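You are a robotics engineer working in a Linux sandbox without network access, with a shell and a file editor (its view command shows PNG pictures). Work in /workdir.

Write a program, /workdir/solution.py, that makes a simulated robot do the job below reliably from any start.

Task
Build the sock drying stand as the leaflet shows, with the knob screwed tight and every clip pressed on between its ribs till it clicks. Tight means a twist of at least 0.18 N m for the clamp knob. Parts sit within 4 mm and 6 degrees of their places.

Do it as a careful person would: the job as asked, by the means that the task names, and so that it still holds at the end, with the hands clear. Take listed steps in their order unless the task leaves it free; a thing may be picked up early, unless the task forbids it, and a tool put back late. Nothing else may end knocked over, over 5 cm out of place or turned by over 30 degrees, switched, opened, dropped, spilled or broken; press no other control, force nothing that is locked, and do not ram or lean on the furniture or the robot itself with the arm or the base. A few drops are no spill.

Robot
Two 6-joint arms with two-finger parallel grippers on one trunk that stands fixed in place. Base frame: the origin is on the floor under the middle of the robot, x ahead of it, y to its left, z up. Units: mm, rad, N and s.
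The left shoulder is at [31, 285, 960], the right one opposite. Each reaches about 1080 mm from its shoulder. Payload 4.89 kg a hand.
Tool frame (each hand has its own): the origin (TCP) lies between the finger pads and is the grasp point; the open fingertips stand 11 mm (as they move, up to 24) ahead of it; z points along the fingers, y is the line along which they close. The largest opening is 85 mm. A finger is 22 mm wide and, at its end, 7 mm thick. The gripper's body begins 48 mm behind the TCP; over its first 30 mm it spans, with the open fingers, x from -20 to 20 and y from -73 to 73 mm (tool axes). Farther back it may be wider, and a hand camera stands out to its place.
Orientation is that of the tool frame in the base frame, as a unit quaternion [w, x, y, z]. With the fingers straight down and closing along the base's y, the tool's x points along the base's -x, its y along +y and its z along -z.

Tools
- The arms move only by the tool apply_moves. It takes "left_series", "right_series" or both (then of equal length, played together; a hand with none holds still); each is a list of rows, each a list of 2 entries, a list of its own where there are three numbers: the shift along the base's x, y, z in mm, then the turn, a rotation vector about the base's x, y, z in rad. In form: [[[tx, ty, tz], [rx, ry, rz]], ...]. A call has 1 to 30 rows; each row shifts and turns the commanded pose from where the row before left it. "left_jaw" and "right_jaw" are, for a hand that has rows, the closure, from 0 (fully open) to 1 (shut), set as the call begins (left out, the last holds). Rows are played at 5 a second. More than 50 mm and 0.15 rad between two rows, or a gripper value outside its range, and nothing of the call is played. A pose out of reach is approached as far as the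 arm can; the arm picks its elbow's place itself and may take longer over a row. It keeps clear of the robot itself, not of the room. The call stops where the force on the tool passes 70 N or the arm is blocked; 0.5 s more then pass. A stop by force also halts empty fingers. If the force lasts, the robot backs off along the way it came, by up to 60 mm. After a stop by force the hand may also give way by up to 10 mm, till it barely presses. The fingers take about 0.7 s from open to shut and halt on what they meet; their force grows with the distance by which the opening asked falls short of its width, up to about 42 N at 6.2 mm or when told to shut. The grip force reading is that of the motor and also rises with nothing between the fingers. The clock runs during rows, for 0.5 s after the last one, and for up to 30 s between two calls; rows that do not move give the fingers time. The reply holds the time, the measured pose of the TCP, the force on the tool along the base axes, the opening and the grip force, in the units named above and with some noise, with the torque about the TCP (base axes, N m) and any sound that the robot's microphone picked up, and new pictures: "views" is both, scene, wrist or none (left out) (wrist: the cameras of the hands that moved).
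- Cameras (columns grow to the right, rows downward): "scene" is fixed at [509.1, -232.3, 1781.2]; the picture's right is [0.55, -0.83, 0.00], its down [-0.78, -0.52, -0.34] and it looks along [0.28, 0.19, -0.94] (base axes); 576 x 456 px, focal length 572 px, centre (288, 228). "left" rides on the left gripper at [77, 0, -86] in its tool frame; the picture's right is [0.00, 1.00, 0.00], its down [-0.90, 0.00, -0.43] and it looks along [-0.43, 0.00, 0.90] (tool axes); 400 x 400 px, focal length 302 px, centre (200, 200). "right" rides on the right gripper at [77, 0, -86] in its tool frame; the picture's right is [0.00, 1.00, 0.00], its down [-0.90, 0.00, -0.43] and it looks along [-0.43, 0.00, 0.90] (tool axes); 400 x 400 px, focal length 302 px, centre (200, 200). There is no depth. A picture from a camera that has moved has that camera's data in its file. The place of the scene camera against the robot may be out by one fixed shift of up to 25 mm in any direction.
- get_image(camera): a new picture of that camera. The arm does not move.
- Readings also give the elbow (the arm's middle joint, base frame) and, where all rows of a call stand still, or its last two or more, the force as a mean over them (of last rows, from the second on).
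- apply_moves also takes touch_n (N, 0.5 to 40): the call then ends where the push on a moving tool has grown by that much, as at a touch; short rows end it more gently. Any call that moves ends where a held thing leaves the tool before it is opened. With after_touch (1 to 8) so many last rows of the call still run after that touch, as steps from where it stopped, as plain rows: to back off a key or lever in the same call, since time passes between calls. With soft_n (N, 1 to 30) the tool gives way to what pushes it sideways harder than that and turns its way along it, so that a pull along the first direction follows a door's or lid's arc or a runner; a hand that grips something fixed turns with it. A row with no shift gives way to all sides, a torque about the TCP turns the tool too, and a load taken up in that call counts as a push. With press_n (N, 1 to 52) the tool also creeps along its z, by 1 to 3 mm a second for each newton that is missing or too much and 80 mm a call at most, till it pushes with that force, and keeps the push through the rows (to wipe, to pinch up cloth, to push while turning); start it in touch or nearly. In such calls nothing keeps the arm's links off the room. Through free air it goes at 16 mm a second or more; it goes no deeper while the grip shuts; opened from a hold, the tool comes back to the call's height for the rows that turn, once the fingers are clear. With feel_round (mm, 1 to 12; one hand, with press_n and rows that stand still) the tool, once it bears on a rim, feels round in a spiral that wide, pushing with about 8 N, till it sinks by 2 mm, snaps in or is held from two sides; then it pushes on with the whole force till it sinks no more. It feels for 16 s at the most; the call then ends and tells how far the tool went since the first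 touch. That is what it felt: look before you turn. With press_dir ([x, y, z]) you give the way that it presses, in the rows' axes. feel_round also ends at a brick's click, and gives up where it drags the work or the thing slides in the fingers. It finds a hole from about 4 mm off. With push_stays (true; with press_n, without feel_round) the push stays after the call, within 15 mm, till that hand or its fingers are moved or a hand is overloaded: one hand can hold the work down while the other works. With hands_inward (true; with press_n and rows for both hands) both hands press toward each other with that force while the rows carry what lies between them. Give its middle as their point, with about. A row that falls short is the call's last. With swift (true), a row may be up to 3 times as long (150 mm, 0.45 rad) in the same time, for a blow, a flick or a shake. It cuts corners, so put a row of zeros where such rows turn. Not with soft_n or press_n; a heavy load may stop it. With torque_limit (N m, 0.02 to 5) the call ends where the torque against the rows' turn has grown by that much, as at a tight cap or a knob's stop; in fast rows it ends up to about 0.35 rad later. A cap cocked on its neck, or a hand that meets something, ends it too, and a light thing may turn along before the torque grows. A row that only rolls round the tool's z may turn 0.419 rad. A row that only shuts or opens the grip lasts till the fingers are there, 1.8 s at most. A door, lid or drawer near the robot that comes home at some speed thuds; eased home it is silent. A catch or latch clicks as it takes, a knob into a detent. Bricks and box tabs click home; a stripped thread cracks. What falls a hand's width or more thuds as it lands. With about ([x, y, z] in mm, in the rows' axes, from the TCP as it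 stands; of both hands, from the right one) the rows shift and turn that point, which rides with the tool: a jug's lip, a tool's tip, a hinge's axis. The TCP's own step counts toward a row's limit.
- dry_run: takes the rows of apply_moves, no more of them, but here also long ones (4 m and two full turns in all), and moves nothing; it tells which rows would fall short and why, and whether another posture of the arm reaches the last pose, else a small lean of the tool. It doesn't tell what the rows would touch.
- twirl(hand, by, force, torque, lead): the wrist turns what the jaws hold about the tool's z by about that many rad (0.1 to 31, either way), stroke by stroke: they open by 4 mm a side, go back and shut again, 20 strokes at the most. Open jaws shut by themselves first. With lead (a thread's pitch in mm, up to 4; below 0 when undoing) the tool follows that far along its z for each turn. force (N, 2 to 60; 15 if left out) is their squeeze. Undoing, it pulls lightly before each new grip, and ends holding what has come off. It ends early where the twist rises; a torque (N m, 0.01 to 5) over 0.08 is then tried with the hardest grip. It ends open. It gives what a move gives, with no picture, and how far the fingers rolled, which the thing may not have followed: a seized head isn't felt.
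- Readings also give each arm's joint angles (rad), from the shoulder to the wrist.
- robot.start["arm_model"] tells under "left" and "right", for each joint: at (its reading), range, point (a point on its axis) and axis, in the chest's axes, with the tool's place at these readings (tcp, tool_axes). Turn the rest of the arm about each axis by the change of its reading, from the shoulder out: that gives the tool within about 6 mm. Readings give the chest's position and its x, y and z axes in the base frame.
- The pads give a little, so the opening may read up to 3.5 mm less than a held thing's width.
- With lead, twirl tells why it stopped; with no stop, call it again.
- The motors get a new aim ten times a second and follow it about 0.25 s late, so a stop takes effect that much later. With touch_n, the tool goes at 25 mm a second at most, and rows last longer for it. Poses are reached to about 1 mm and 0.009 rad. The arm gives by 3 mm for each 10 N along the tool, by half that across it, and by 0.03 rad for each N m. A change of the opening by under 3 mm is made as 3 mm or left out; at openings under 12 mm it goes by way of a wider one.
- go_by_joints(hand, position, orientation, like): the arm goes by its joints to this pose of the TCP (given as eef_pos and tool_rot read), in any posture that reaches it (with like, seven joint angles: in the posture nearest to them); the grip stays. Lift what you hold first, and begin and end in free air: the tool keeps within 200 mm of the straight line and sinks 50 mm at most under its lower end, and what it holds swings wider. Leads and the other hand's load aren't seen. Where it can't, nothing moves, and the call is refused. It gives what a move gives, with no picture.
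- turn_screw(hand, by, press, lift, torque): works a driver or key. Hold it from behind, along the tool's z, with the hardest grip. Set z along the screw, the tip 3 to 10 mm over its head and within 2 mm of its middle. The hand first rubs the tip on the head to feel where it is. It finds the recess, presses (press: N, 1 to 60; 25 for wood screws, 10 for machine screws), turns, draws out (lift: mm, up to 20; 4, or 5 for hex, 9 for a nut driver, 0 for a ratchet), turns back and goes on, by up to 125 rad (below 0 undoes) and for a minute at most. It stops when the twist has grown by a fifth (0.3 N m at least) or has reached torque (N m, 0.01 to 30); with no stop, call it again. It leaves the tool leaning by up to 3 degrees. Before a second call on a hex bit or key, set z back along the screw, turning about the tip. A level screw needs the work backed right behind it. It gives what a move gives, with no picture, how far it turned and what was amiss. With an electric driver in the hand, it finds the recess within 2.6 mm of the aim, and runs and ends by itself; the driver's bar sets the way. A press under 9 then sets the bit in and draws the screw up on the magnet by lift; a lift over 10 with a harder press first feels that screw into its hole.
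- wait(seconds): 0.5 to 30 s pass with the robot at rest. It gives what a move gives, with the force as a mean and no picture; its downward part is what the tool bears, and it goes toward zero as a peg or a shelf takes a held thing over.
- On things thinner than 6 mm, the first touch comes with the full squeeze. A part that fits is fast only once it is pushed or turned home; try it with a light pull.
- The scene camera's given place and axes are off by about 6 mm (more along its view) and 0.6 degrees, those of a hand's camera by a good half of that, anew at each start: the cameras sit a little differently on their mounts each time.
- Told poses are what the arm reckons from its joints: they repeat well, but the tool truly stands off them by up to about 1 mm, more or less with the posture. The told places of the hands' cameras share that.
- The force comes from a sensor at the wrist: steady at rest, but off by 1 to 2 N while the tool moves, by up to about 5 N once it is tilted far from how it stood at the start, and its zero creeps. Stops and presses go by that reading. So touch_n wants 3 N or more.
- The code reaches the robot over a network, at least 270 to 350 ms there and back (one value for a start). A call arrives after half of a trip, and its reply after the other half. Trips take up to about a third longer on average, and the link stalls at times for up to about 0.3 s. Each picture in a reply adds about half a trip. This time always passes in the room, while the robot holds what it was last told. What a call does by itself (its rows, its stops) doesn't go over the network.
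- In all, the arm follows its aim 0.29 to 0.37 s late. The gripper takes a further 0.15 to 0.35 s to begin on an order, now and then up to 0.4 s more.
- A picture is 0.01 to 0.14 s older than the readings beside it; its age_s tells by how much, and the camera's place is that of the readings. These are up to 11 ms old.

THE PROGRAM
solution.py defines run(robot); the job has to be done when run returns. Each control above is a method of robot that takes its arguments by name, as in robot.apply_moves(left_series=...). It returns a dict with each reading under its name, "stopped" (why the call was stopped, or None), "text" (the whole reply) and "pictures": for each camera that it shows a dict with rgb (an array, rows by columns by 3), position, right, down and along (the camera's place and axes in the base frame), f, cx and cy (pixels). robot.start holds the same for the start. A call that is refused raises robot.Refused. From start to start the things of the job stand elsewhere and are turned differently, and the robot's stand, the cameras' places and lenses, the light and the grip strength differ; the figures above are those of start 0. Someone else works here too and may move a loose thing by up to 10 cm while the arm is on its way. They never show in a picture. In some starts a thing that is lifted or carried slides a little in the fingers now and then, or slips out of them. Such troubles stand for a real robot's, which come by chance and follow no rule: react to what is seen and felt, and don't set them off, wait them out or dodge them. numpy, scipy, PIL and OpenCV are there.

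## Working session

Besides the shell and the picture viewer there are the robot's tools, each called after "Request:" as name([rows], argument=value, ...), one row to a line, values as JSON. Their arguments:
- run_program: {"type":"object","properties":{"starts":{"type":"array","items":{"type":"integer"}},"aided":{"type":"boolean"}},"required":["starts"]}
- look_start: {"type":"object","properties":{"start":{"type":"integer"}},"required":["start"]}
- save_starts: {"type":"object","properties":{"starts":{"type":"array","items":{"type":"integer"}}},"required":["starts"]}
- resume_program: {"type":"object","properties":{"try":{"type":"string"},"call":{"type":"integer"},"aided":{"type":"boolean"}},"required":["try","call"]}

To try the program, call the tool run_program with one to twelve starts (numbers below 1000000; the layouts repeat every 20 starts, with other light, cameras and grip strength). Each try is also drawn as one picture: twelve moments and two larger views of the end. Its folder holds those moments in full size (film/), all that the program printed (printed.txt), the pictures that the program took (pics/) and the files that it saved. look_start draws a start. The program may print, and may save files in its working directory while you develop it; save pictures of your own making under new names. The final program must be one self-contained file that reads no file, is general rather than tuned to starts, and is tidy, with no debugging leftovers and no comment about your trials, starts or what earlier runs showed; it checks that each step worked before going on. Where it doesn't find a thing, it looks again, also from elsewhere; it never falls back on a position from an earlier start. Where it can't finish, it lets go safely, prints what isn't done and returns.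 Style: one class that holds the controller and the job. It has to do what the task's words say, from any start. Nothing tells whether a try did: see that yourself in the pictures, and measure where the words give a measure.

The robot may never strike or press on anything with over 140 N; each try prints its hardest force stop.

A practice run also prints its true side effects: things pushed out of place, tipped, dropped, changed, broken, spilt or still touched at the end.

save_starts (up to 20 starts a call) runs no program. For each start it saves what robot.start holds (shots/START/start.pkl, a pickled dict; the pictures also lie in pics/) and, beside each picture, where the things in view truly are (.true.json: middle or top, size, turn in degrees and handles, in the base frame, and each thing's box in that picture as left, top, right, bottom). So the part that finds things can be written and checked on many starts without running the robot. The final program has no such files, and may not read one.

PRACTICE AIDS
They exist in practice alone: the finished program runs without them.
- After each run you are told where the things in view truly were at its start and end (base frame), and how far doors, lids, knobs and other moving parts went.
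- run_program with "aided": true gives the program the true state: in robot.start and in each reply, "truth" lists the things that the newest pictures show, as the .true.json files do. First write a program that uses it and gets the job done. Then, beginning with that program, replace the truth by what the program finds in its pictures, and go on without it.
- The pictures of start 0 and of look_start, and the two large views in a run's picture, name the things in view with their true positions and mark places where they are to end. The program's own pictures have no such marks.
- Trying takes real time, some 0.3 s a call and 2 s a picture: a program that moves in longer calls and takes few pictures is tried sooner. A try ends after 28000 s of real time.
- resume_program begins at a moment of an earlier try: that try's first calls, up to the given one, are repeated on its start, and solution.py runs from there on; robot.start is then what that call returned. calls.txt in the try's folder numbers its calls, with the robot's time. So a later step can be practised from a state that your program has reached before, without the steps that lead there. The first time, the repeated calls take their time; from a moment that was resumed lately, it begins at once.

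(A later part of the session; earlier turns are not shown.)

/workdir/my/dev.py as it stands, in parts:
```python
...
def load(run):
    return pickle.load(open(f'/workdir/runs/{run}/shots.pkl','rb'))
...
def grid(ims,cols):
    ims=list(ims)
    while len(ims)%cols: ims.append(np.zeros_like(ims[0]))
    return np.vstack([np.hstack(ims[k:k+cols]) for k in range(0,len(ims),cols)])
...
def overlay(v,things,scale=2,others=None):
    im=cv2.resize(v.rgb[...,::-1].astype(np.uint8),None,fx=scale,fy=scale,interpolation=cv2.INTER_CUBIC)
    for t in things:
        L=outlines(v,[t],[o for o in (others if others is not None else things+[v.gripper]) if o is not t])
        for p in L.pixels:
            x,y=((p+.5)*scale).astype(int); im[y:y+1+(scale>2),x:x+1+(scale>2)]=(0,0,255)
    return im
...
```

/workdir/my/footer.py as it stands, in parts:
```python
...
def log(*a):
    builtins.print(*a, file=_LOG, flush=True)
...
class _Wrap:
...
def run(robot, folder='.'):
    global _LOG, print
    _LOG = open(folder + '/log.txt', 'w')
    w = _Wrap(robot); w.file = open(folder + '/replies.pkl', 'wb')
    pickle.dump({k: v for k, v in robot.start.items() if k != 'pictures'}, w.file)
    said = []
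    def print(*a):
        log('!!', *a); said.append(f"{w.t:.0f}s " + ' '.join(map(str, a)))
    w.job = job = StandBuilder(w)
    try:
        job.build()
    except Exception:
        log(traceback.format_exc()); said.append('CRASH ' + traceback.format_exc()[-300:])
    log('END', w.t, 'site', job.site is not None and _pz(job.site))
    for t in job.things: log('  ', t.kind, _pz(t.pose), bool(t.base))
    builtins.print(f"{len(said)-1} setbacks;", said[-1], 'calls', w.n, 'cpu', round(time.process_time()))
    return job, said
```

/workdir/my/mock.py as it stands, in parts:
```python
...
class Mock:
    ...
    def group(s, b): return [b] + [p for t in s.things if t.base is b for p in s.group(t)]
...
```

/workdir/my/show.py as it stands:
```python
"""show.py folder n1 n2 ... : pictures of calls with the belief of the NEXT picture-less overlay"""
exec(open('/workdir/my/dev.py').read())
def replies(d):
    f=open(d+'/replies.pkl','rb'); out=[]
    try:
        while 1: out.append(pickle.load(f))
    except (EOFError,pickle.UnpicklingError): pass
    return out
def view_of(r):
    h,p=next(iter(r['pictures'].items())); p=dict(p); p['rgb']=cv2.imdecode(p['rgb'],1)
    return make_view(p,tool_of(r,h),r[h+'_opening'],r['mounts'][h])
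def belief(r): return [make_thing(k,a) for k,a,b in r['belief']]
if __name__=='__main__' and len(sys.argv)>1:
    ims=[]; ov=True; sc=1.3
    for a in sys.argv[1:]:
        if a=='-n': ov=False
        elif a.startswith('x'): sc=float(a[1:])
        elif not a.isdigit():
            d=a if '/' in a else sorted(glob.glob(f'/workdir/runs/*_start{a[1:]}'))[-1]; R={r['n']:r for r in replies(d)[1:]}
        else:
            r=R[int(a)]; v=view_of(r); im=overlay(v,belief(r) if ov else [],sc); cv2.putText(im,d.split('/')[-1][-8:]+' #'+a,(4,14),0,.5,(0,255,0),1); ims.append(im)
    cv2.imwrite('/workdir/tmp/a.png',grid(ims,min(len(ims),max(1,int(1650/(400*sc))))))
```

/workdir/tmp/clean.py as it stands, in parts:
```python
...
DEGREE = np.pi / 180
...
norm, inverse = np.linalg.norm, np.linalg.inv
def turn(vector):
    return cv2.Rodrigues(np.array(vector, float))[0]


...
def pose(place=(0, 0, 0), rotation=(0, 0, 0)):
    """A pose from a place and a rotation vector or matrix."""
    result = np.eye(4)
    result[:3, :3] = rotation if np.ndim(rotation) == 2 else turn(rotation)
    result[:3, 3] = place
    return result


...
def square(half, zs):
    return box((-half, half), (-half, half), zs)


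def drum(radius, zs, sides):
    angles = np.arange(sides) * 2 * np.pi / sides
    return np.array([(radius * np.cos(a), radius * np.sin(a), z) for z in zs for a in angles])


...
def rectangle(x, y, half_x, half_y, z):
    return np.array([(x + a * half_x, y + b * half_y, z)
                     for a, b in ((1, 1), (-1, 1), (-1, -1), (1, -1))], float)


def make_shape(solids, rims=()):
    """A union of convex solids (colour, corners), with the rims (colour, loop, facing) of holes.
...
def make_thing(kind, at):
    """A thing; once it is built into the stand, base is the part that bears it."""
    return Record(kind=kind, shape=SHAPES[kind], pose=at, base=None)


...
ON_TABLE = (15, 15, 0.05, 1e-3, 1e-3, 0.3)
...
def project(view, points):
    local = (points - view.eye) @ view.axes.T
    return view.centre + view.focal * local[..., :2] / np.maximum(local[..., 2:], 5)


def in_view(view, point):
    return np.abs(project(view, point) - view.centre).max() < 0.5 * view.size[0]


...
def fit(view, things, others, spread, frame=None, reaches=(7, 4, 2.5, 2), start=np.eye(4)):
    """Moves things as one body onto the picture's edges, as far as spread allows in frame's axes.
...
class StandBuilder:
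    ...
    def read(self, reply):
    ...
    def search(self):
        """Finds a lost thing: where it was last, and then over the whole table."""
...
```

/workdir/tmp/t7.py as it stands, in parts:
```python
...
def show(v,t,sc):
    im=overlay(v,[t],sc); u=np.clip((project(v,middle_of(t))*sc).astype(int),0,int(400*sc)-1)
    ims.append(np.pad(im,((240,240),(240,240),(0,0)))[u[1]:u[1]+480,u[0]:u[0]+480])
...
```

```bash
cd /workdir && cat > my/lg.py <<'EOF'
"""lg.py START [from to] [-c]: compact log; -c hides the calls that did nothing special"""
import sys,re,glob
a=[x for x in sys.argv[1:] if not x.startswith('-')]
d=a[0] if '/' in a[0] else sorted(glob.glob(f'/workdir/runs/*_start{a[0]}'))[-1]
lo,hi=(int(a[1]),int(a[2])) if len(a)>2 else (0,10**9)
n=0
for l in open(d+'/log.txt'):
    l=l.rstrip()
    m=re.match(r'\s+#(\d+) ',l)
    if m: n=int(m.group(1))
    if not lo<=n<=hi: continue
    if m:
        if '-c' in sys.argv and not re.search('press_n|torque_limit|heard|TOUCH|touch:|left the|block|STOP',l): continue
        if '-x' in sys.argv: continue
        l=re.sub(r'(The )?(left|right)?[^|]*joints allow a turn[^|]*','',l) if '|' in l and 0 else l
        l=re.sub(r' cpu[\d.]+','',l); l=l.replace("'views': 'wrist'","V").replace("'left_jaw'","j").replace("'right_jaw'","j").replace("'touch_n'","T").replace("'press_dir': [0, 0, -1]","dn").replace("'","").replace(', ',',')
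        head,_,tail=l.partition(' g')
        g,_,tail=tail.partition(' ')
        parts=[p.strip() for p in tail.split('|')]
        parts=[re.sub(r'(?i)(the )?\w*\W*\w*.?s? joints allow a turn.*','',p)[:70] for p in parts]
        l=head.strip()+' g'+g+' '+' | '.join(p for p in parts if p)
        l='  '+l
    print(l[:230].replace(', ',','))
EOF
python3 my/lg.py 100 0 60
```

```text
survey
  #1 t2.2 l n7 {V,j: 0.0} p[767.6,119.9,1076.3] F[-0.6,-0.4,-0.6] Tz0.03 o85.2 g0.0 
  #2 t4.9 l n7 {V,j: 0.0} p[768.0,319.9,1075.8] F[-0.6,-0.9,-0.6] Tz0.0 o85.2 g0.0 
  #3 t7.4 l n7 {V,j: 0.0} p[767.9,520.6,1076.2] F[-0.4,-0.4,-0.5] Tz0.0 o85.2 g0.0 
  #4 t10.3 r n8 {V,j: 0.0} p[767.7,-70.1,1075.6] F[0.4,0.0,0.2] Tz0.01 o85.2 g0.1 
  #5 t12.9 r n7 {V,j: 0.0} p[768.3,-259.5,1076.1] F[0.5,0.2,-0.6] Tz0.01 o85.2 g0.1 
  #6 t15.5 r n7 {V,j: 0.0} p[767.7,-450.4,1076.6] F[0.4,0.2,-0.1] Tz0.02 o85.2 g0.0 
search
  #7 t23.3 l n7 {} p[520.3,450.3,1050.4] F[-0.2,-0.7,-0.5] Tz0.03 o85.2 g0.1 
  #8 t26.8 r n12 {V,j: 0.0} p[846.4,-71.7,875.7] F[-0.2,-0.1,-0.1] Tz0.01 o85.2 g0.1 
  restore foot@[882.0,-57.0,740.0] -> None err[-2.4,-0.4,-0.0] yaw34/-145.0 tilt0/0
carry_out plan(hub@[683.0,-123.0,740.0] up[0.0,-0.0,1.0] right w58 dir[-0.0,-0.0,-1.0] cost2.1 SETDOWN@[838.0,-328.3,740.0] hd-30.0 up[0.0,0.0,1.0])
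  #9 t30.0 r n7 {V,j: 0.11} p[682.8,-122.7,827.1] F[0.4,-0.3,-0.1] Tz0.03 o76.4 g0.0 
  refit hub@[685.0,-123.0,740.0] -> fit(n289 s0.95 w0.96) err[-0.5,-0.4,-0.0] yaw-3/87.0 tilt0/0
take right hub@[685.0,-123.0,740.0] .
  #10 t34.2 r n15 {T: 4.5} p[685.2,-123.6,766.0] F[0.5,-0.3,0.1] Tz0.04 o76.4 g0.1 
  #11 t36.6 r n1 {j: 1.0} p[685.2,-123.6,766.2] F[0.1,-1.1,2.3] Tz0.03 o58.0 g39.4 
set_down right [838.0,-328.3,740.0] hd-30.0 up[0.0,0.0,1.0] [683.3,-122.6,838.3] hd176.4 up[-0.0,-0.0,-1.0]
  #12 t39.8 r n11 {V} p[838.9,-329.0,837.3] F[0.1,0.0,-0.8] Tz0.01 o58.0 g39.7 
  see_held hub@[840.0,-329.0,804.0] -> True err[1.4,-0.6,-0.9] yaw-30/60.0 tilt1/1
  #13 t44.4 r n16 {T: 4.5} p[837.6,-328.3,772.5] F[0.4,0.2,0.0] Tz0.03 o58.0 g39.7 stopped in row 16 (right hand): the force on the tool changed by as mu
  #14 t46.1 r n1 {j: 0.11} p[837.5,-328.3,772.6] F[0.3,0.5,-0.4] Tz0.03 o76.0 g0.0 
  #15 t48.0 r n5 {V} p[839.1,-329.0,832.1] F[0.3,0.0,-0.7] Tz0.0 o76.0 g0.0 
  refit hub@[837.0,-327.0,740.0] -> fit(n283 s0.92 w0.91) err[0.1,-0.3,-0.0] yaw-30/60.0 tilt0/0
slide_foot
  #16 t51.1 r n9 {V,j: 0.41} p[881.1,-57.2,856.8] F[0.5,0.0,-0.1] Tz0.02 o50.0 g0.1 
  refit foot@[882.0,-57.0,740.0] -> fit(n255 s0.01 w0.02) err[-51.4,46.6,-0.0] yaw34/-143.0 tilt0/0
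!! Setback: the foot is not where it was.
search
  #17 t53.8 r n7 {V,j: 0.0} p[846.5,-73.3,876.1] F[-0.1,-0.1,-0.4] Tz0.02 o84.8 g0.1 
  restore foot@[935.0,-105.0,740.0] -> None err[1.6,-0.9,-0.0] yaw33/-143.0 tilt0/0
slide_foot
  #18 t57.2 r n10 {V,j: 0.41} p[916.2,-117.0,853.5] F[-0.5,0.2,-0.6] Tz0.03 o50.0 g0.1 
  refit foot@[935.0,-107.0,740.0] -> fit(n256 s0.75 w0.80) err[1.8,-3.3,-0.0] yaw35/-143.0 tilt0/0
take right foot@[935.0,-107.0,740.0] .
  #19 t62.0 r n17 {T: 4.5} p[932.0,-108.6,783.6] F[-0.2,0.0,-0.3] Tz0.04 o50.0 g0.1 
  #20 t64.6 r n1 {j: 1.0} p[930.2,-106.3,784.5] F[-4.9,4.9,0.7] Tz0.37 o32.4 g39.5 
  #21 t69.2 r n18 {} p[724.4,-65.1,778.7] F[0.1,0.5,-10.5] Tz0.04 o32.0 g40.0 
  #22 t71.6 r n1 {j: 0.41} p[724.9,-65.2,777.7] F[0.0,0.2,-0.7] Tz0.03 o50.0 g0.1 
  #23 t73.8 r n6 {V} p[720.1,-81.2,842.7] F[-0.3,0.1,-0.6] Tz0.02 o50.0 g0.0 
  refit foot@[729.0,-60.0,740.0] -> fit(n264 s0.72 w0.76) err[2.8,-2.4,-0.0] yaw72/-104.0 tilt0/0
carry_out plan(pole@[687.0,179.0,753.0] up[-1.0,-0.0,0.0] left w16 dir[-0.01,-0.5,-0.87] cost3.2 seat@[729.0,-60.0,752.0])
  #24 t78.0 r n14 {} p[519.9,-450.0,1050.2] F[0.4,-0.2,-0.4] Tz0.01 o50.0 g0.1 
  #25 t82.1 l n15 {V,j: 0.6} p[690.8,329.2,832.3] F[-0.2,1.6,-1.1] Tz0.0 o34.4 g0.1 
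  refit pole@[687.0,181.0,753.0] -> fit(n215 s0.94 w0.87) err[0.3,0.1,-0.0] yaw90/89.0 tilt90/90
take left pole@[687.0,181.0,753.0] .
  #26 t86.7 l n17 {T: 4.5} p[689.4,294.8,770.1] F[0.2,1.3,-1.3] Tz-0.03 o34.4 g0.1 
  #27 t88.2 l n1 {j: 1.0} p[689.4,294.9,770.1] F[-0.6,1.4,-1.1] Tz-0.06 o16.0 g40.3 
seat_part left . [690.0,293.3,841.9] hd88.4 up[0.5,-0.0,-0.87]
  #28 t95.4 l n30 {V} p[712.5,-54.8,917.8] F[2.7,1.1,0.6] Tz-0.27 o16.0 g39.7 
  see_held pole@[729.0,-62.0,804.0] -> True err[-0.2,-0.5,0.1] yaw-18/162.0 tilt1/1
  refit foot@[722.0,-58.0,740.0] -> fit(n60 s1.00 w1.00) err[-4.1,0.2,-0.0] yaw72/-104.0 tilt0/0
  #29 t97.4 l n4 {} p[706.3,-52.0,904.4] F[3.0,1.2,0.5] Tz-0.29 o16.0 g39.5 
  #30 t99.3 l n13 {T: 4.5} p[705.4,-52.5,898.1] F[3.7,0.6,2.3] Tz-0.24 o16.0 g39.7 stopped in row 5 (left hand): the force on the tool changed by as much
  #31 t116.9 l n3 {press_n: 10,feel_round: 3,dn} p[702.8,-53.4,896.9] F[6.0,2.6,9.7] Tz-0.3 o16.0 g39.8 the left tool went since the first touch: [-2.4,-0.8,-0.9]
  push_home pole@[721.0,-59.0,783.0] -> False err[-9.9,0.8,-20.6] yaw-19/162.0 tilt1/1
  #32 t118.9 l n5 {T: 4.5} p[702.0,-53.7,908.0] F[2.7,1.1,0.1] Tz-0.26 o16.0 g40.3 
  #33 t120.8 l n4 {V} p[704.7,-52.3,918.7] F[2.7,1.3,0.2] Tz-0.29 o16.0 g39.7 
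  see_held pole@[722.0,-58.0,805.0] -> True err[0.8,0.1,-0.1] yaw-18/162.0 tilt0/1
  refit foot@[723.0,-58.0,740.0] -> fit(n78 s0.94 w0.64) err[-2.9,-0.1,-0.0] yaw72/-104.0 tilt0/0
  #34 t122.8 l n4 {} p[707.9,-53.0,903.3] F[2.9,1.2,1.0] Tz-0.27 o16.0 g39.9 
  #35 t124.7 l n13 {T: 4.5} p[707.0,-52.8,897.1] F[3.9,1.2,1.8] Tz-0.3 o16.0 g39.4 stopped in row 5 (left hand): the force on the tool changed by as much
  #36 t142.2 l n3 {press_n: 10,feel_round: 3,dn} p[704.1,-53.1,896.2] F[5.8,1.6,8.5] Tz-0.22 o16.0 g40.1 the left tool went since the first touch: [-2.8,-0.3,-1.0]
  push_home pole@[723.0,-59.0,783.0] -> False err[0.1,-0.8,-22.4] yaw-19/162.0 tilt1/1
  #37 t144.2 l n5 {T: 4.5} p[703.2,-52.9,907.5] F[2.6,0.9,0.2] Tz-0.24 o16.0 g39.8 
  #38 t146.1 l n4 {V} p[705.7,-52.9,917.3] F[3.2,1.1,0.2] Tz-0.3 o16.0 g39.6 
  see_held pole@[724.0,-59.0,804.0] -> True err[1.1,0.4,-1.0] yaw-18/162.0 tilt0/1
  refit foot@[723.0,-58.0,740.0] -> fit(n78 s0.94 w0.62) err[-3.0,-0.1,-0.0] yaw72/-104.0 tilt0/0
  #39 t147.8 l n3 {} p[705.0,-52.1,902.9] F[3.3,1.0,0.6] Tz-0.28 o16.0 g39.5 
  #40 t149.7 l n13 {T: 4.5} p[704.3,-52.7,896.4] F[3.1,1.4,1.4] Tz-0.29 o16.0 g40.2 stopped in row 5 (left hand): the force on the tool changed by as much
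  #41 t167.3 l n3 {press_n: 10,feel_round: 3,dn} p[701.9,-53.1,895.4] F[6.2,1.9,9.0] Tz-0.25 o16.0 g40.1 the left tool went since the first touch: [-2.3,-0.5,-1.0]
  push_home pole@[721.0,-59.0,783.0] -> False err[-2.7,0.3,-22.8] yaw-18/162.0 tilt1/1
  #42 t169.3 l n5 {T: 4.5} p[700.7,-54.0,906.6] F[2.9,0.9,-0.1] Tz-0.25 o16.0 g39.6 
!! Setback: the pole does not go into its seat.
  #43 t171.6 l n6 {T: 4.5} p[700.7,-53.4,930.9] F[3.0,1.5,0.0] Tz-0.32 o16.0 g40.2 
put_away left
set_down left [688.0,96.2,753.0] hd90.0 up[-1.0,0.0,0.0]
  #44 t178.0 l n26 {V} p[687.9,208.9,843.1] F[0.2,1.0,-2.1] Tz-0.04 o16.0 g40.0 
  see_held pole@[688.0,96.0,827.0] -> True err[-0.2,0.1,0.9] yaw-98/74.0 tilt91/91
  #45 t182.7 l n18 {T: 4.5} p[688.1,208.5,772.3] F[-0.1,1.4,-0.5] Tz0.02 o16.0 g40.1 stopped in row 18 (left hand): the force on the tool changed by as muc
  #46 t184.3 l n1 {j: 0.6} p[688.1,208.5,772.3] F[-0.2,1.5,-1.4] Tz0.0 o34.4 g0.1 
  #47 t186.5 l n6 {V} p[688.1,242.8,835.3] F[0.0,1.3,-2.0] Tz-0.02 o34.4 g0.0 
  refit pole@[688.0,95.0,753.0] -> fit(n213 s0.96 w0.88) err[0.3,0.1,-0.0] yaw90/90.0 tilt90/90
carry_out plan(pole@[688.0,95.0,753.0] up[-1.0,0.0,0.0] left w16 dir[-0.0,-0.71,-0.71] cost2.3 seat@[723.0,-58.0,752.0])
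  #48 t188.7 l n5 {V,j: 0.6} p[689.3,281.9,835.7] F[0.3,1.8,-1.1] Tz-0.07 o34.4 g0.1 
  refit pole@[689.0,95.0,753.0] -> fit(n205 s0.96 w0.90) err[0.4,0.5,-0.0] yaw91/90.0 tilt90/90
take left pole@[689.0,95.0,753.0] .
  #49 t194.3 l n22 {T: 4.5} p[687.9,214.1,767.4] F[0.3,2.9,-1.5] Tz-0.08 o34.4 g0.0 
  #50 t196.1 l n1 {j: 1.0} p[687.9,214.2,767.4] F[0.4,2.8,-1.2] Tz-0.1 o16.0 g39.4 
seat_part left . [688.3,213.4,839.6] hd89.9 up[0.71,0.0,-0.71]
  #51 t203.3 l n30 {V} p[708.9,-54.0,922.6] F[1.7,0.8,-1.2] Tz-0.14 o16.0 g40.0 
  see_held pole@[723.0,-60.0,804.0] -> True err[-0.3,0.2,0.0] yaw-18/162.0 tilt1/1
  refit foot@[724.0,-58.0,740.0] -> fit(n135 s0.73 w0.71) err[-2.0,-0.1,-0.0] yaw72/-104.0 tilt0/0
  #52 t205.1 l n3 {} p[710.4,-53.0,909.9] F[1.4,0.4,-0.1] Tz-0.1 o16.0 g39.9 
  #53 t207.1 l n13 {T: 4.5} p[710.3,-53.7,903.2] F[1.9,0.7,1.2] Tz-0.1 o16.0 g39.6 stopped in row 5 (left hand): the force on the tool changed by as much
  #54 t224.7 l n3 {press_n: 10,feel_round: 3,dn} p[711.0,-56.2,901.9] F[4.2,3.6,7.2] Tz-0.18 o16.0 g40.1 the left tool went since the first touch: [0.9,-2.6,-1.3]
  push_home pole@[726.0,-60.0,783.0] -> False err[1.8,-2.0,-20.6] yaw-18/162.0 tilt1/1
  #55 t226.7 l n5 {T: 4.5} p[710.1,-56.9,913.3] F[2.1,1.1,-1.0] Tz-0.2 o16.0 g39.5 
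  #56 t228.5 l n4 {V} p[710.3,-53.1,922.9] F[2.0,0.0,-0.7] Tz-0.09 o16.0 g40.3 
  see_held pole@[724.0,-58.0,804.0] -> True err[0.5,0.2,-0.4] yaw-18/163.0 tilt0/1
  refit foot@[724.0,-59.0,740.0] -> fit(n134 s0.70 w0.65) err[-2.4,-0.5,-0.0] yaw73/-104.0 tilt0/0
  #57 t230.3 l n3 {} p[709.9,-55.1,909.0] F[1.8,0.7,0.0] Tz-0.14 o16.0 g39.3 
  #58 t232.2 l n13 {T: 4.5} p[711.1,-54.4,901.9] F[2.3,0.5,1.8] Tz-0.1 o16.0 g39.3 stopped in row 5 (left hand): the force on the tool changed by as much
  #59 t249.8 l n3 {press_n: 10,feel_round: 3,dn} p[711.7,-57.0,900.4] F[4.3,3.5,7.4] Tz-0.13 o16.0 g39.8 the left tool went since the first touch: [0.8,-2.7,-1.3]
  push_home pole@[728.0,-60.0,782.0] -> False err[2.0,-3.6,-22.7] yaw-18/163.0 tilt1/1
  #60 t251.8 l n5 {T: 4.5} p[711.0,-57.9,913.5] F[1.9,0.8,-1.1] Tz-0.14 o16.0 g40.1 
```

```bash
cd /workdir && cat my/dev.py && python3 - <<'EOF'
import json
print(json.dumps(json.load(open('shots/0/pics/000_scene.true.json')))[:1800])
EOF
```

```text
import sys,glob,pickle,time
exec(''.join(open(f).read() for f in sorted(glob.glob('/workdir/src/[a-d]_*.py'))))
def tool_of(st,h):
    q=st[h+'_tool_rot']; return pose(st[h+'_eef_pos'],Rotation.from_quat([*q[1:],q[0]]).as_matrix())
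def load(run):
    return pickle.load(open(f'/workdir/runs/{run}/shots.pkl','rb'))
def vw(sh,mount=(0,0,0)):
    h=sh['cam']; return make_view(sh['pic'],tool_of(sh['state'],h),sh['state'][h+'_opening'],np.array(mount,float))
def grid(ims,cols):
    ims=list(ims)
    while len(ims)%cols: ims.append(np.zeros_like(ims[0]))
    return np.vstack([np.hstack(ims[k:k+cols]) for k in range(0,len(ims),cols)])
COL=dict(blue=(255,0,0),teal=(200,200,0),yellow=(0,255,255),white=(255,255,255),grey=(160,60,160),tan=(0,70,160))
def mapimg(v):
    o=np.zeros(v.rgb.shape,np.float32)
    for k,c in COL.items(): o+=v.maps[k][...,None]*np.array(c,np.float32)
    o=np.clip(o,0,255).astype(np.uint8)
    g=silhouette(v,v.gripper.shape,v.gripper.pose); cv2.drawContours(o,cv2.findContours(g,cv2.RETR_LIST,cv2.CHAIN_APPROX_NONE)[0],-1,(0,255,0),1)
    return o

def truth_of(S):
    out={}
    for sh in S:
        T=sh['truth']; T=T['things'] if isinstance(T,dict) else T
        for t in T or []: out[(t['name'],tuple(np.round(np.array(t['centre'])/8)))]=t
    return list(out.values())
def kind_of(t): return t['name'].split()[0] if 'clip' in t['name'] else t['name'].split()[-1]
def overlay(v,things,scale=2,others=None):
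    im=cv2.resize(v.rgb[...,::-1].astype(np.uint8),None,fx=scale,fy=scale,interpolation=cv2.INTER_CUBIC)
    for t in things:
        L=outlines(v,[t],[o for o in (others if others is not None else things+[v.gripper]) if o is not t])
        for p in L.pixels:
            x,y=((p+.5)*scale).astype(int); im[y:y+1+(scale>2),x:x+1+(scale>2)]=(0,0,255)
    return im
def mounts(S):
    M={}
    for h in HANDS:
        r=[mount_error(vw(sh)) for sh in S if sh['cam']==h and sh['state'][h+'_opening']>84][:3]
        if r: M[h]=np.median([x[0] for x in r],0)
    return M
COUNT=dict(foot=1,batten=1,hub=1,pole=1,knob=1,arm=4,blue=4,yellow=4)
def describe(t):
    R=t.pose[:3,:3]; tilt=np.degrees(np.arccos(np.clip(R[2,2],-1,1)))
    return np.degrees(np.arctan2(R[1,0],R[0,0])),tilt
{"time_s": 0.0, "things": [{"name": "stand foot", "centre": [884.0, -57.0, 762.0], "size": [170.0, 170.0, 44.0], "yaw": -145.0, "tilt": 0, "foot_top_z": [740.0, 784.0], "box": [269, 177, 357, 260]}, {"name": "square pole", "centre": [690.0, 296.0, 753.0], "size": [26.0, 26.0, 231.0], "yaw": 89.0, "tilt": 90, "foot_top_z": [740.0, 766.0], "box": [61, 169, 156, 237]}, {"name": "arm hub", "centre": [685.0, -123.0, 752.0], "size": [58.0, 58.0, 24.0], "yaw": 87.0, "tilt": 0, "foot_top_z": [740.0, 764.0], "box": [263, 298, 307, 345]}, {"name": "stand arm", "centre": [799.0, 325.0, 762.0], "size": [136.0, 12.0, 37.0], "yaw": -94.0, "tilt": 0, "foot_top_z": [744.0, 781.0], "box": [100, 126, 156, 170]}, {"name": "stand arm", "centre": [799.0, 145.0, 746.0], "size": [136.0, 12.0, 37.0], "yaw": 54.0, "tilt": 90, "foot_top_z": [740.0, 752.0], "box": [193, 166, 221, 232]}, {"name": "stand arm", "centre": [1078.0, 207.0, 746.0], "size": [136.0, 12.0, 37.0], "yaw": 80.0, "tilt": 90, "foot_top_z": [740.0, 752.0], "box": [235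, 58, 285, 106]}, {"name": "stand arm", "centre": [998.0, 355.0, 749.0], "size": [136.0, 12.0, 37.0], "yaw": 81.0, "tilt": 9, "foot_top_z": [720.0, 778.0], "box": [153, 55, 202, 97]}, {"name": "clamp knob", "centre": [674.0, -350.0, 751.0], "size": [48.0, 48.0, 22.0], "yaw": 107.0, "tilt": 0, "foot_top_z": [740.0, 762.0], "box": [376, 384, 404, 413]}, {"name": "blue sock clip", "centre": [851.0, -239.0, 766.0], "size": [16.0, 46.0, 53.0], "yaw": -65.0, "tilt": 0, "foot_top_z": [740.0, 793.0], "box": [380, 266, 395, 294]}, {"name": "blue sock clip", "centre": [747.0, -287.0, 766.0], "size": [16.0, 46.0, 53.0], "yaw": -81.0, "tilt": 0, "foot_top_z": [740.0, 793.0], "box": [371, 328, 391, 357]}, {"name": "blue sock clip", "centre": [752.0, -365.0, 766.0], "size": [16.0
```

```bash
cd /workdir && python3 my/show.py s100 17 18 23 28 33 51 x1.35
```

```text
(no output)
```

View /workdir/tmp/a.png

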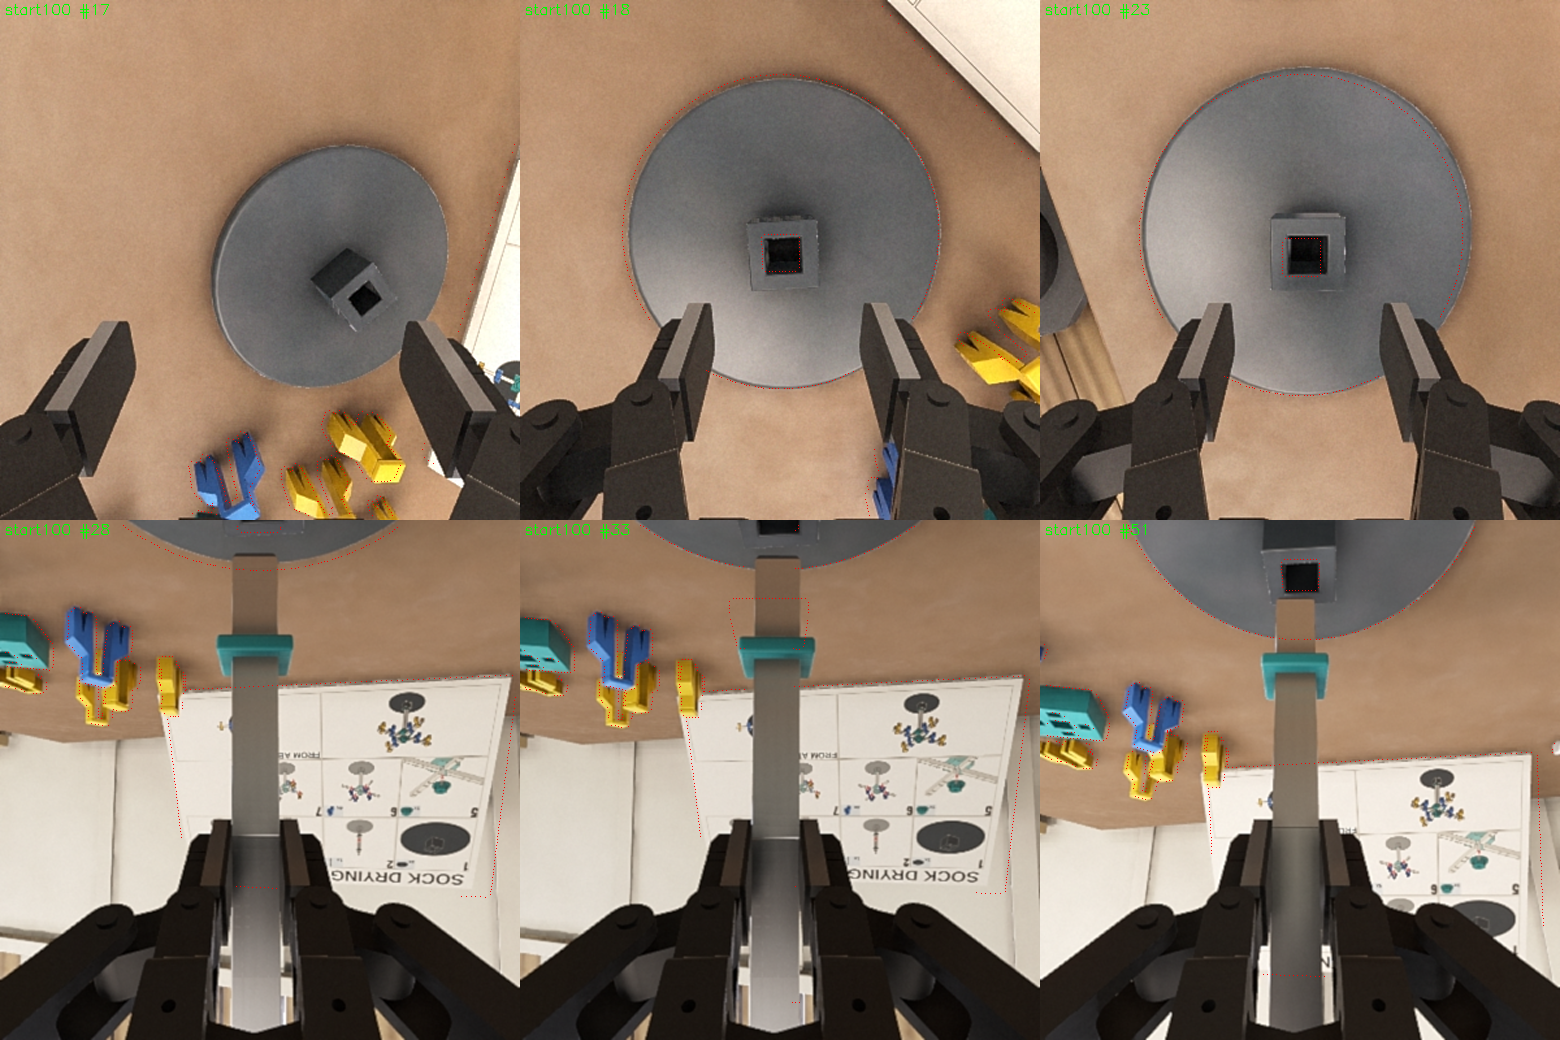

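```bash
cd /workdir && cat > tmp/foot1.py <<'EOF'
exec(open('/workdir/my/show.py').read().split("if __name__")[0])
from scipy.optimize import least_squares
S=[]
for d in sorted(glob.glob('runs/009_*')):
    for r in replies(d)[1:]:
        if not r['pictures']: continue
        T=r['truth']; T=T['things'] if isinstance(T,dict) else T
        f=[t for t in T if 'foot' in t['name']]
        if not f or any(k=='pole' and b for k,a,b in r['belief']) or r['n']<7: continue
        f=f[0]; v=view_of(r)
        at=pose((*f['centre'][:2],740),f['yaw']*DEGREE*Z)
        if norm(v.eye-at[:3,3])<330 and in_view(v,at[:3,3]+44*Z) and v.gripper.shape is not None and r[next(iter(r['pictures']))+'_opening']>40:
            S.append((d[-3:],r['n'],v,at))
print(len(S))
pickle.dump(S,open('tmp/foot.pkl','wb'))
ims=[]
for s,n,v,at in S[::max(1,len(S)//8)][:8]:
    c=project(v,at[:3,3]+30*Z); t=make_thing('foot',at)
    sc=5; im=overlay(v,[t],sc); x,y=(c*sc).astype(int)
    im=np.pad(im,((200,200),(200,200),(0,0)))[y:y+400,x:x+400]
    im=np.clip(im.astype(float)*1.6,0,255).astype(np.uint8)
    cv2.putText(im,f'{s} #{n}',(4,14),0,.5,(0,255,0),1); ims.append(im)
cv2.imwrite('tmp/a.png',grid(ims,4))
EOF
python3 tmp/foot1.py
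```

```text
78
```

View /workdir/tmp/a.png

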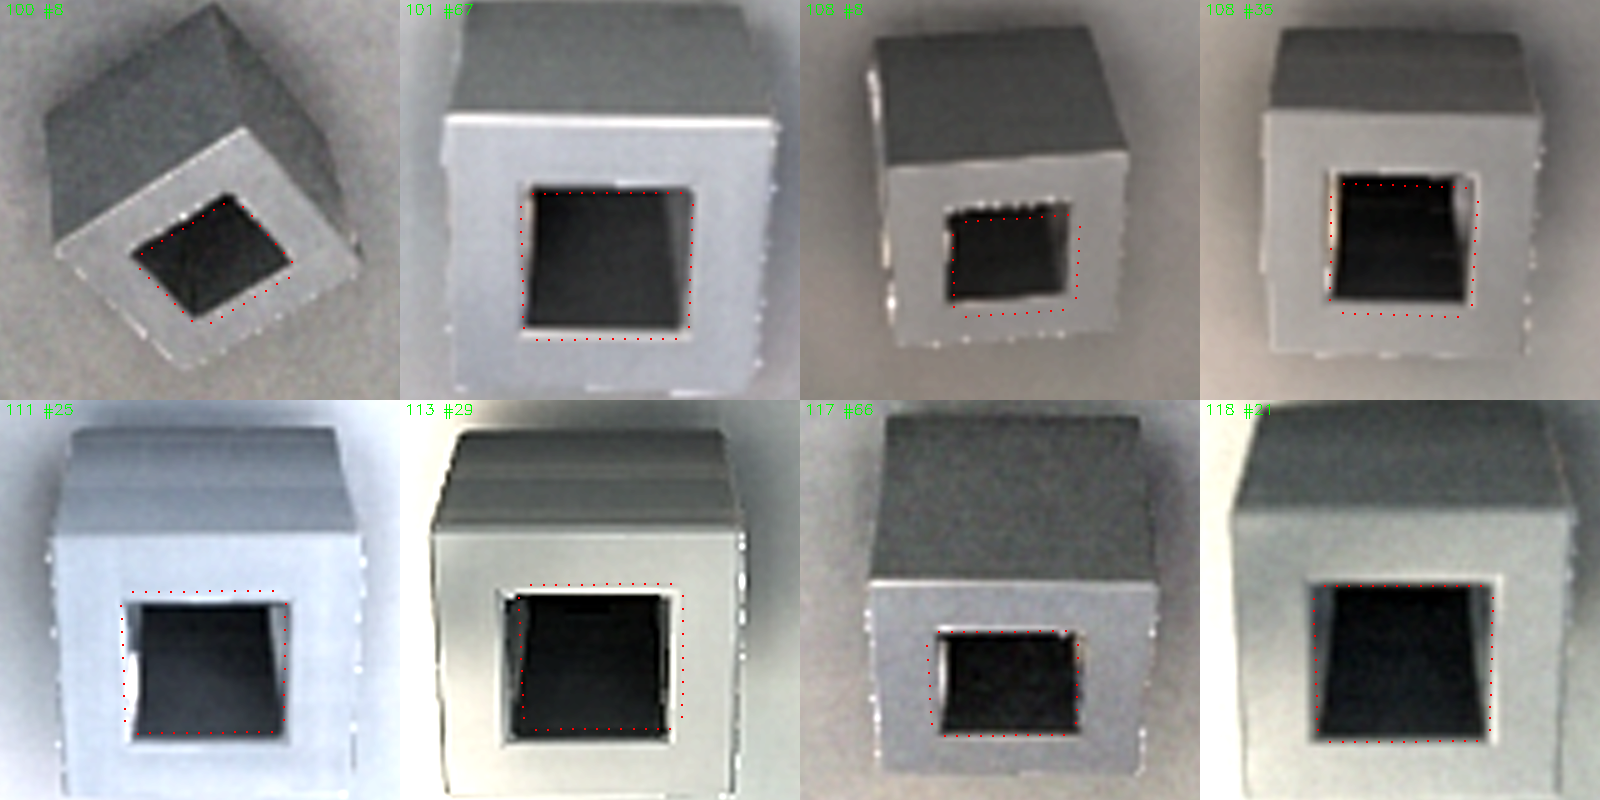

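```bash
cd /workdir && cat > tmp/foot2.py <<'EOF'
exec(open('/workdir/my/show.py').read().split("if __name__")[0])
S=pickle.load(open('tmp/foot.pkl','rb'))
def shape(solids,h=8.5): return make_shape(solids+[("grey", square(16, (11, 44)))],[("grey", rectangle(0, 0, h, h, 44), Z)])
C={}
for r,z in ((85,11),(85,8),(84,8),(84,11),(83.5,11),(84,12),(83,12),(85,6)):
    C[r,z]=shape([("grey",drum(r,(0,z),64))])
for k,sh in C.items():
    E=[];Sh=[]
    for s,n,v,at in S[::2]:
        t=Record(kind='foot',shape=sh,pose=at)
        res=fit(v,[t],[v.gripper],ON_TABLE)
        E.append((v.axes@((res.motion@at)[:3,3]-at[:3,3]))[:2]); Sh.append(res.share)
    E=np.array(E); print(k,'share',np.mean(Sh).round(3),np.min(Sh).round(2),'err',E.mean(0).round(2),E.std(0).round(2))
ims=[]
for s,n,v,at in S[3::20][:4]:
    ims.append(overlay(v,[make_thing('foot',at)],2))
cv2.imwrite('tmp/a.png',grid(ims,2))
EOF
python3 tmp/foot2.py
```

```text
(85, 11) share 0.799 0.5 err [ 0.23 -0.67] [1.2  0.99]
(85, 8) share 0.903 0.61 err [ 0.18 -0.18] [1.16 0.98]
(84, 8) share 0.745 0.46 err [ 0.3  -0.43] [1.22 0.98]
(84, 11) share 0.865 0.67 err [ 0.19 -0.86] [1.17 0.91]
(83.5, 11) share 0.829 0.65 err [ 0.16 -1.  ] [1.18 0.92]
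(84, 12) share 0.831 0.67 err [ 0.2  -1.04] [1.22 0.9 ]
(83, 12) share 0.785 0.62 err [ 0.17 -1.28] [1.22 0.95]
(85, 6) share 0.764 0.56 err [0.27 0.07] [1.24 1.07]
```

View /workdir/tmp/a.png

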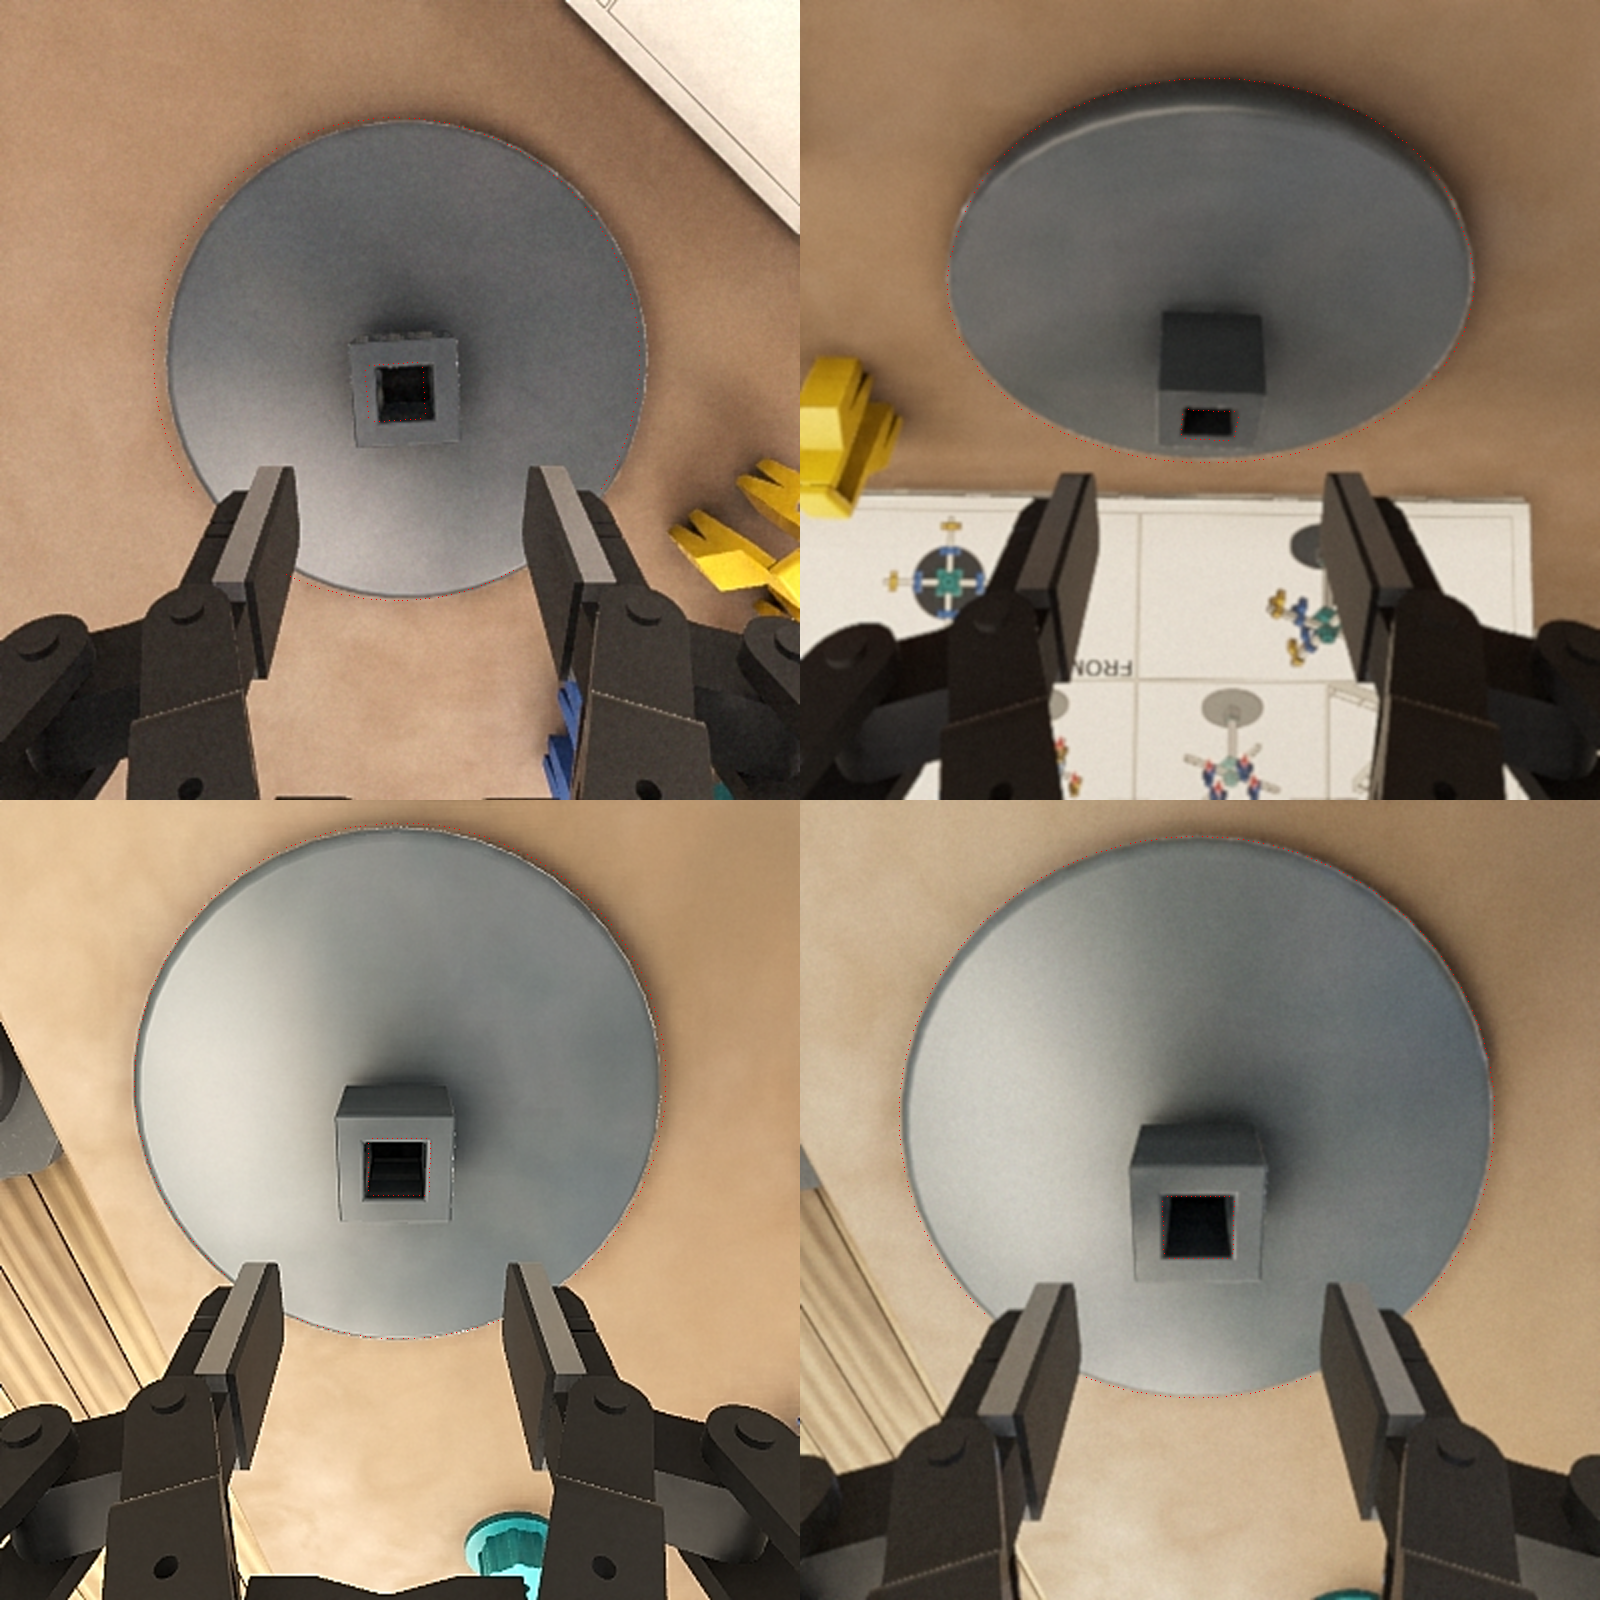

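```bash
cd /workdir && cat > my/ins.py <<'EOF'
import sys,re,glob,collections
run=sys.argv[1]
tab=collections.defaultdict(list)
for d in sorted(glob.glob(f'/workdir/runs/{run}_*')):
    L=open(d+'/log.txt').read().split('\n'); 
    for i,l in enumerate(L):
        m=re.match(r'\s+push_home (\w+)@.*-> (\w+)',l)
        if m:
            j=i-1; felt=0; press=0
            while L[j].startswith('    #'):
                felt|='feel_round' in L[j]; press+=('press_n' in L[j] and 'feel_round' not in L[j]); j-=1
            n=re.match(r'\s+#(\d+)',L[i-1]).group(1)
            tab[m.group(1),d[-3:]].append(('OK' if m.group(2)=='True' else 'X')+'f'*felt+'p'*press+(n if m.group(2)!='True' or felt else ''))
for k in sorted(tab): print(k,' '.join(tab[k]))
EOF
python3 my/ins.py 009
```

```text
('arm', '100') OK OK OK OK
('arm', '104') OK OK OKf241
('arm', '110') OK OKf125 OK OK
('arm', '111') OK OK OK OK
('arm', '113') OK OK OK
('arm', '116') OK OK OK OK
('arm', '118') OK OK OK OK
('blue', '100') Xppp239 OKp OK OK OK
('blue', '110') OKp Xppp221 Xppp228 Xppp235 OKppp Xppp262 Xppp269 Xppp276 Xppp291 Xppp298 OKp Xppp323 Xppp330 Xppp337 Xppp352 Xppp359 OKpp
('blue', '111') OKpp OK
('blue', '116') Xppp182 Xppp189 OKp OKp OKpp Xf238 OKp
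('blue', '118') Xppp140 OKp OKpp Xppp166 OKp OKp
('hub', '100') OK
('hub', '104') OK
('hub', '110') OK
('hub', '111') Xf92 Xf97 OK
('hub', '113') OK
('hub', '116') OK
('hub', '118') Xf39 Xf44 OK
('knob', '100') Xf169 Xf174 Xf179 Xf191 OK
('knob', '110') OK
('knob', '111') OK
('knob', '116') OK
('knob', '118') OK
('pole', '100') Xf31 Xf36 Xf41 Xf54 Xf59 Xf64 Xf77 OKf82
('pole', '101') Xf22 Xf27 Xf32 Xf45 Xf50 Xf55 Xf74 Xf79 Xf84 Xf103 Xf108 Xf113
('pole', '104') Xf32 Xf37 Xf42 Xf55 Xf60 Xf65 Xf78 Xf83 Xf88 Xf101 Xf106 Xf111 Xf124 Xf129 Xf134 Xf147 Xf152 Xf157 Xf170 Xf175 OKf180
('pole', '108') Xf49 Xf54 Xf59 Xf72 Xf77 Xf82 Xf96 Xf101 Xf106 Xf119 Xf124 Xf129
('pole', '110') Xf37 Xf42 Xf47 Xf61 Xf66 Xf71 Xf85 OKf90
('pole', '111') Xf33 Xf38 Xf43 Xf56 Xf61 Xf66 Xf79 OK
('pole', '113') Xf36 OKf41
('pole', '115') Xf22 Xf27 Xf32 Xf45 Xf50 Xf55 Xf68 Xf73 Xf78 Xf92 Xf97 Xf102 Xf115 Xf120 Xf125 Xf138 Xf143 Xf148
('pole', '116') Xf22 Xf27 Xf32 OKf45
('pole', '117') Xf74 Xf79 Xf84 Xf97 Xf102 Xf107 Xf134 Xf139 Xf144 Xf163 Xf168 OKf173 Xf192 Xf197 Xf202
('pole', '118') OKf30
('pole', '119') Xf22 Xf27 Xf32 Xf45 Xf50 Xf55 Xf68 Xf73 Xf78 Xf104 Xf109 Xf114 Xf151 Xf156 Xf161
('yellow', '100') OKpp OKp OKp OK
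('yellow', '110') OKppp Xppp388 OKppp OKppp
('yellow', '116') OKp OKpp OKp OKp
('yellow', '118') OKp OKpp Xppp267 Xppp274 Xppp281
```

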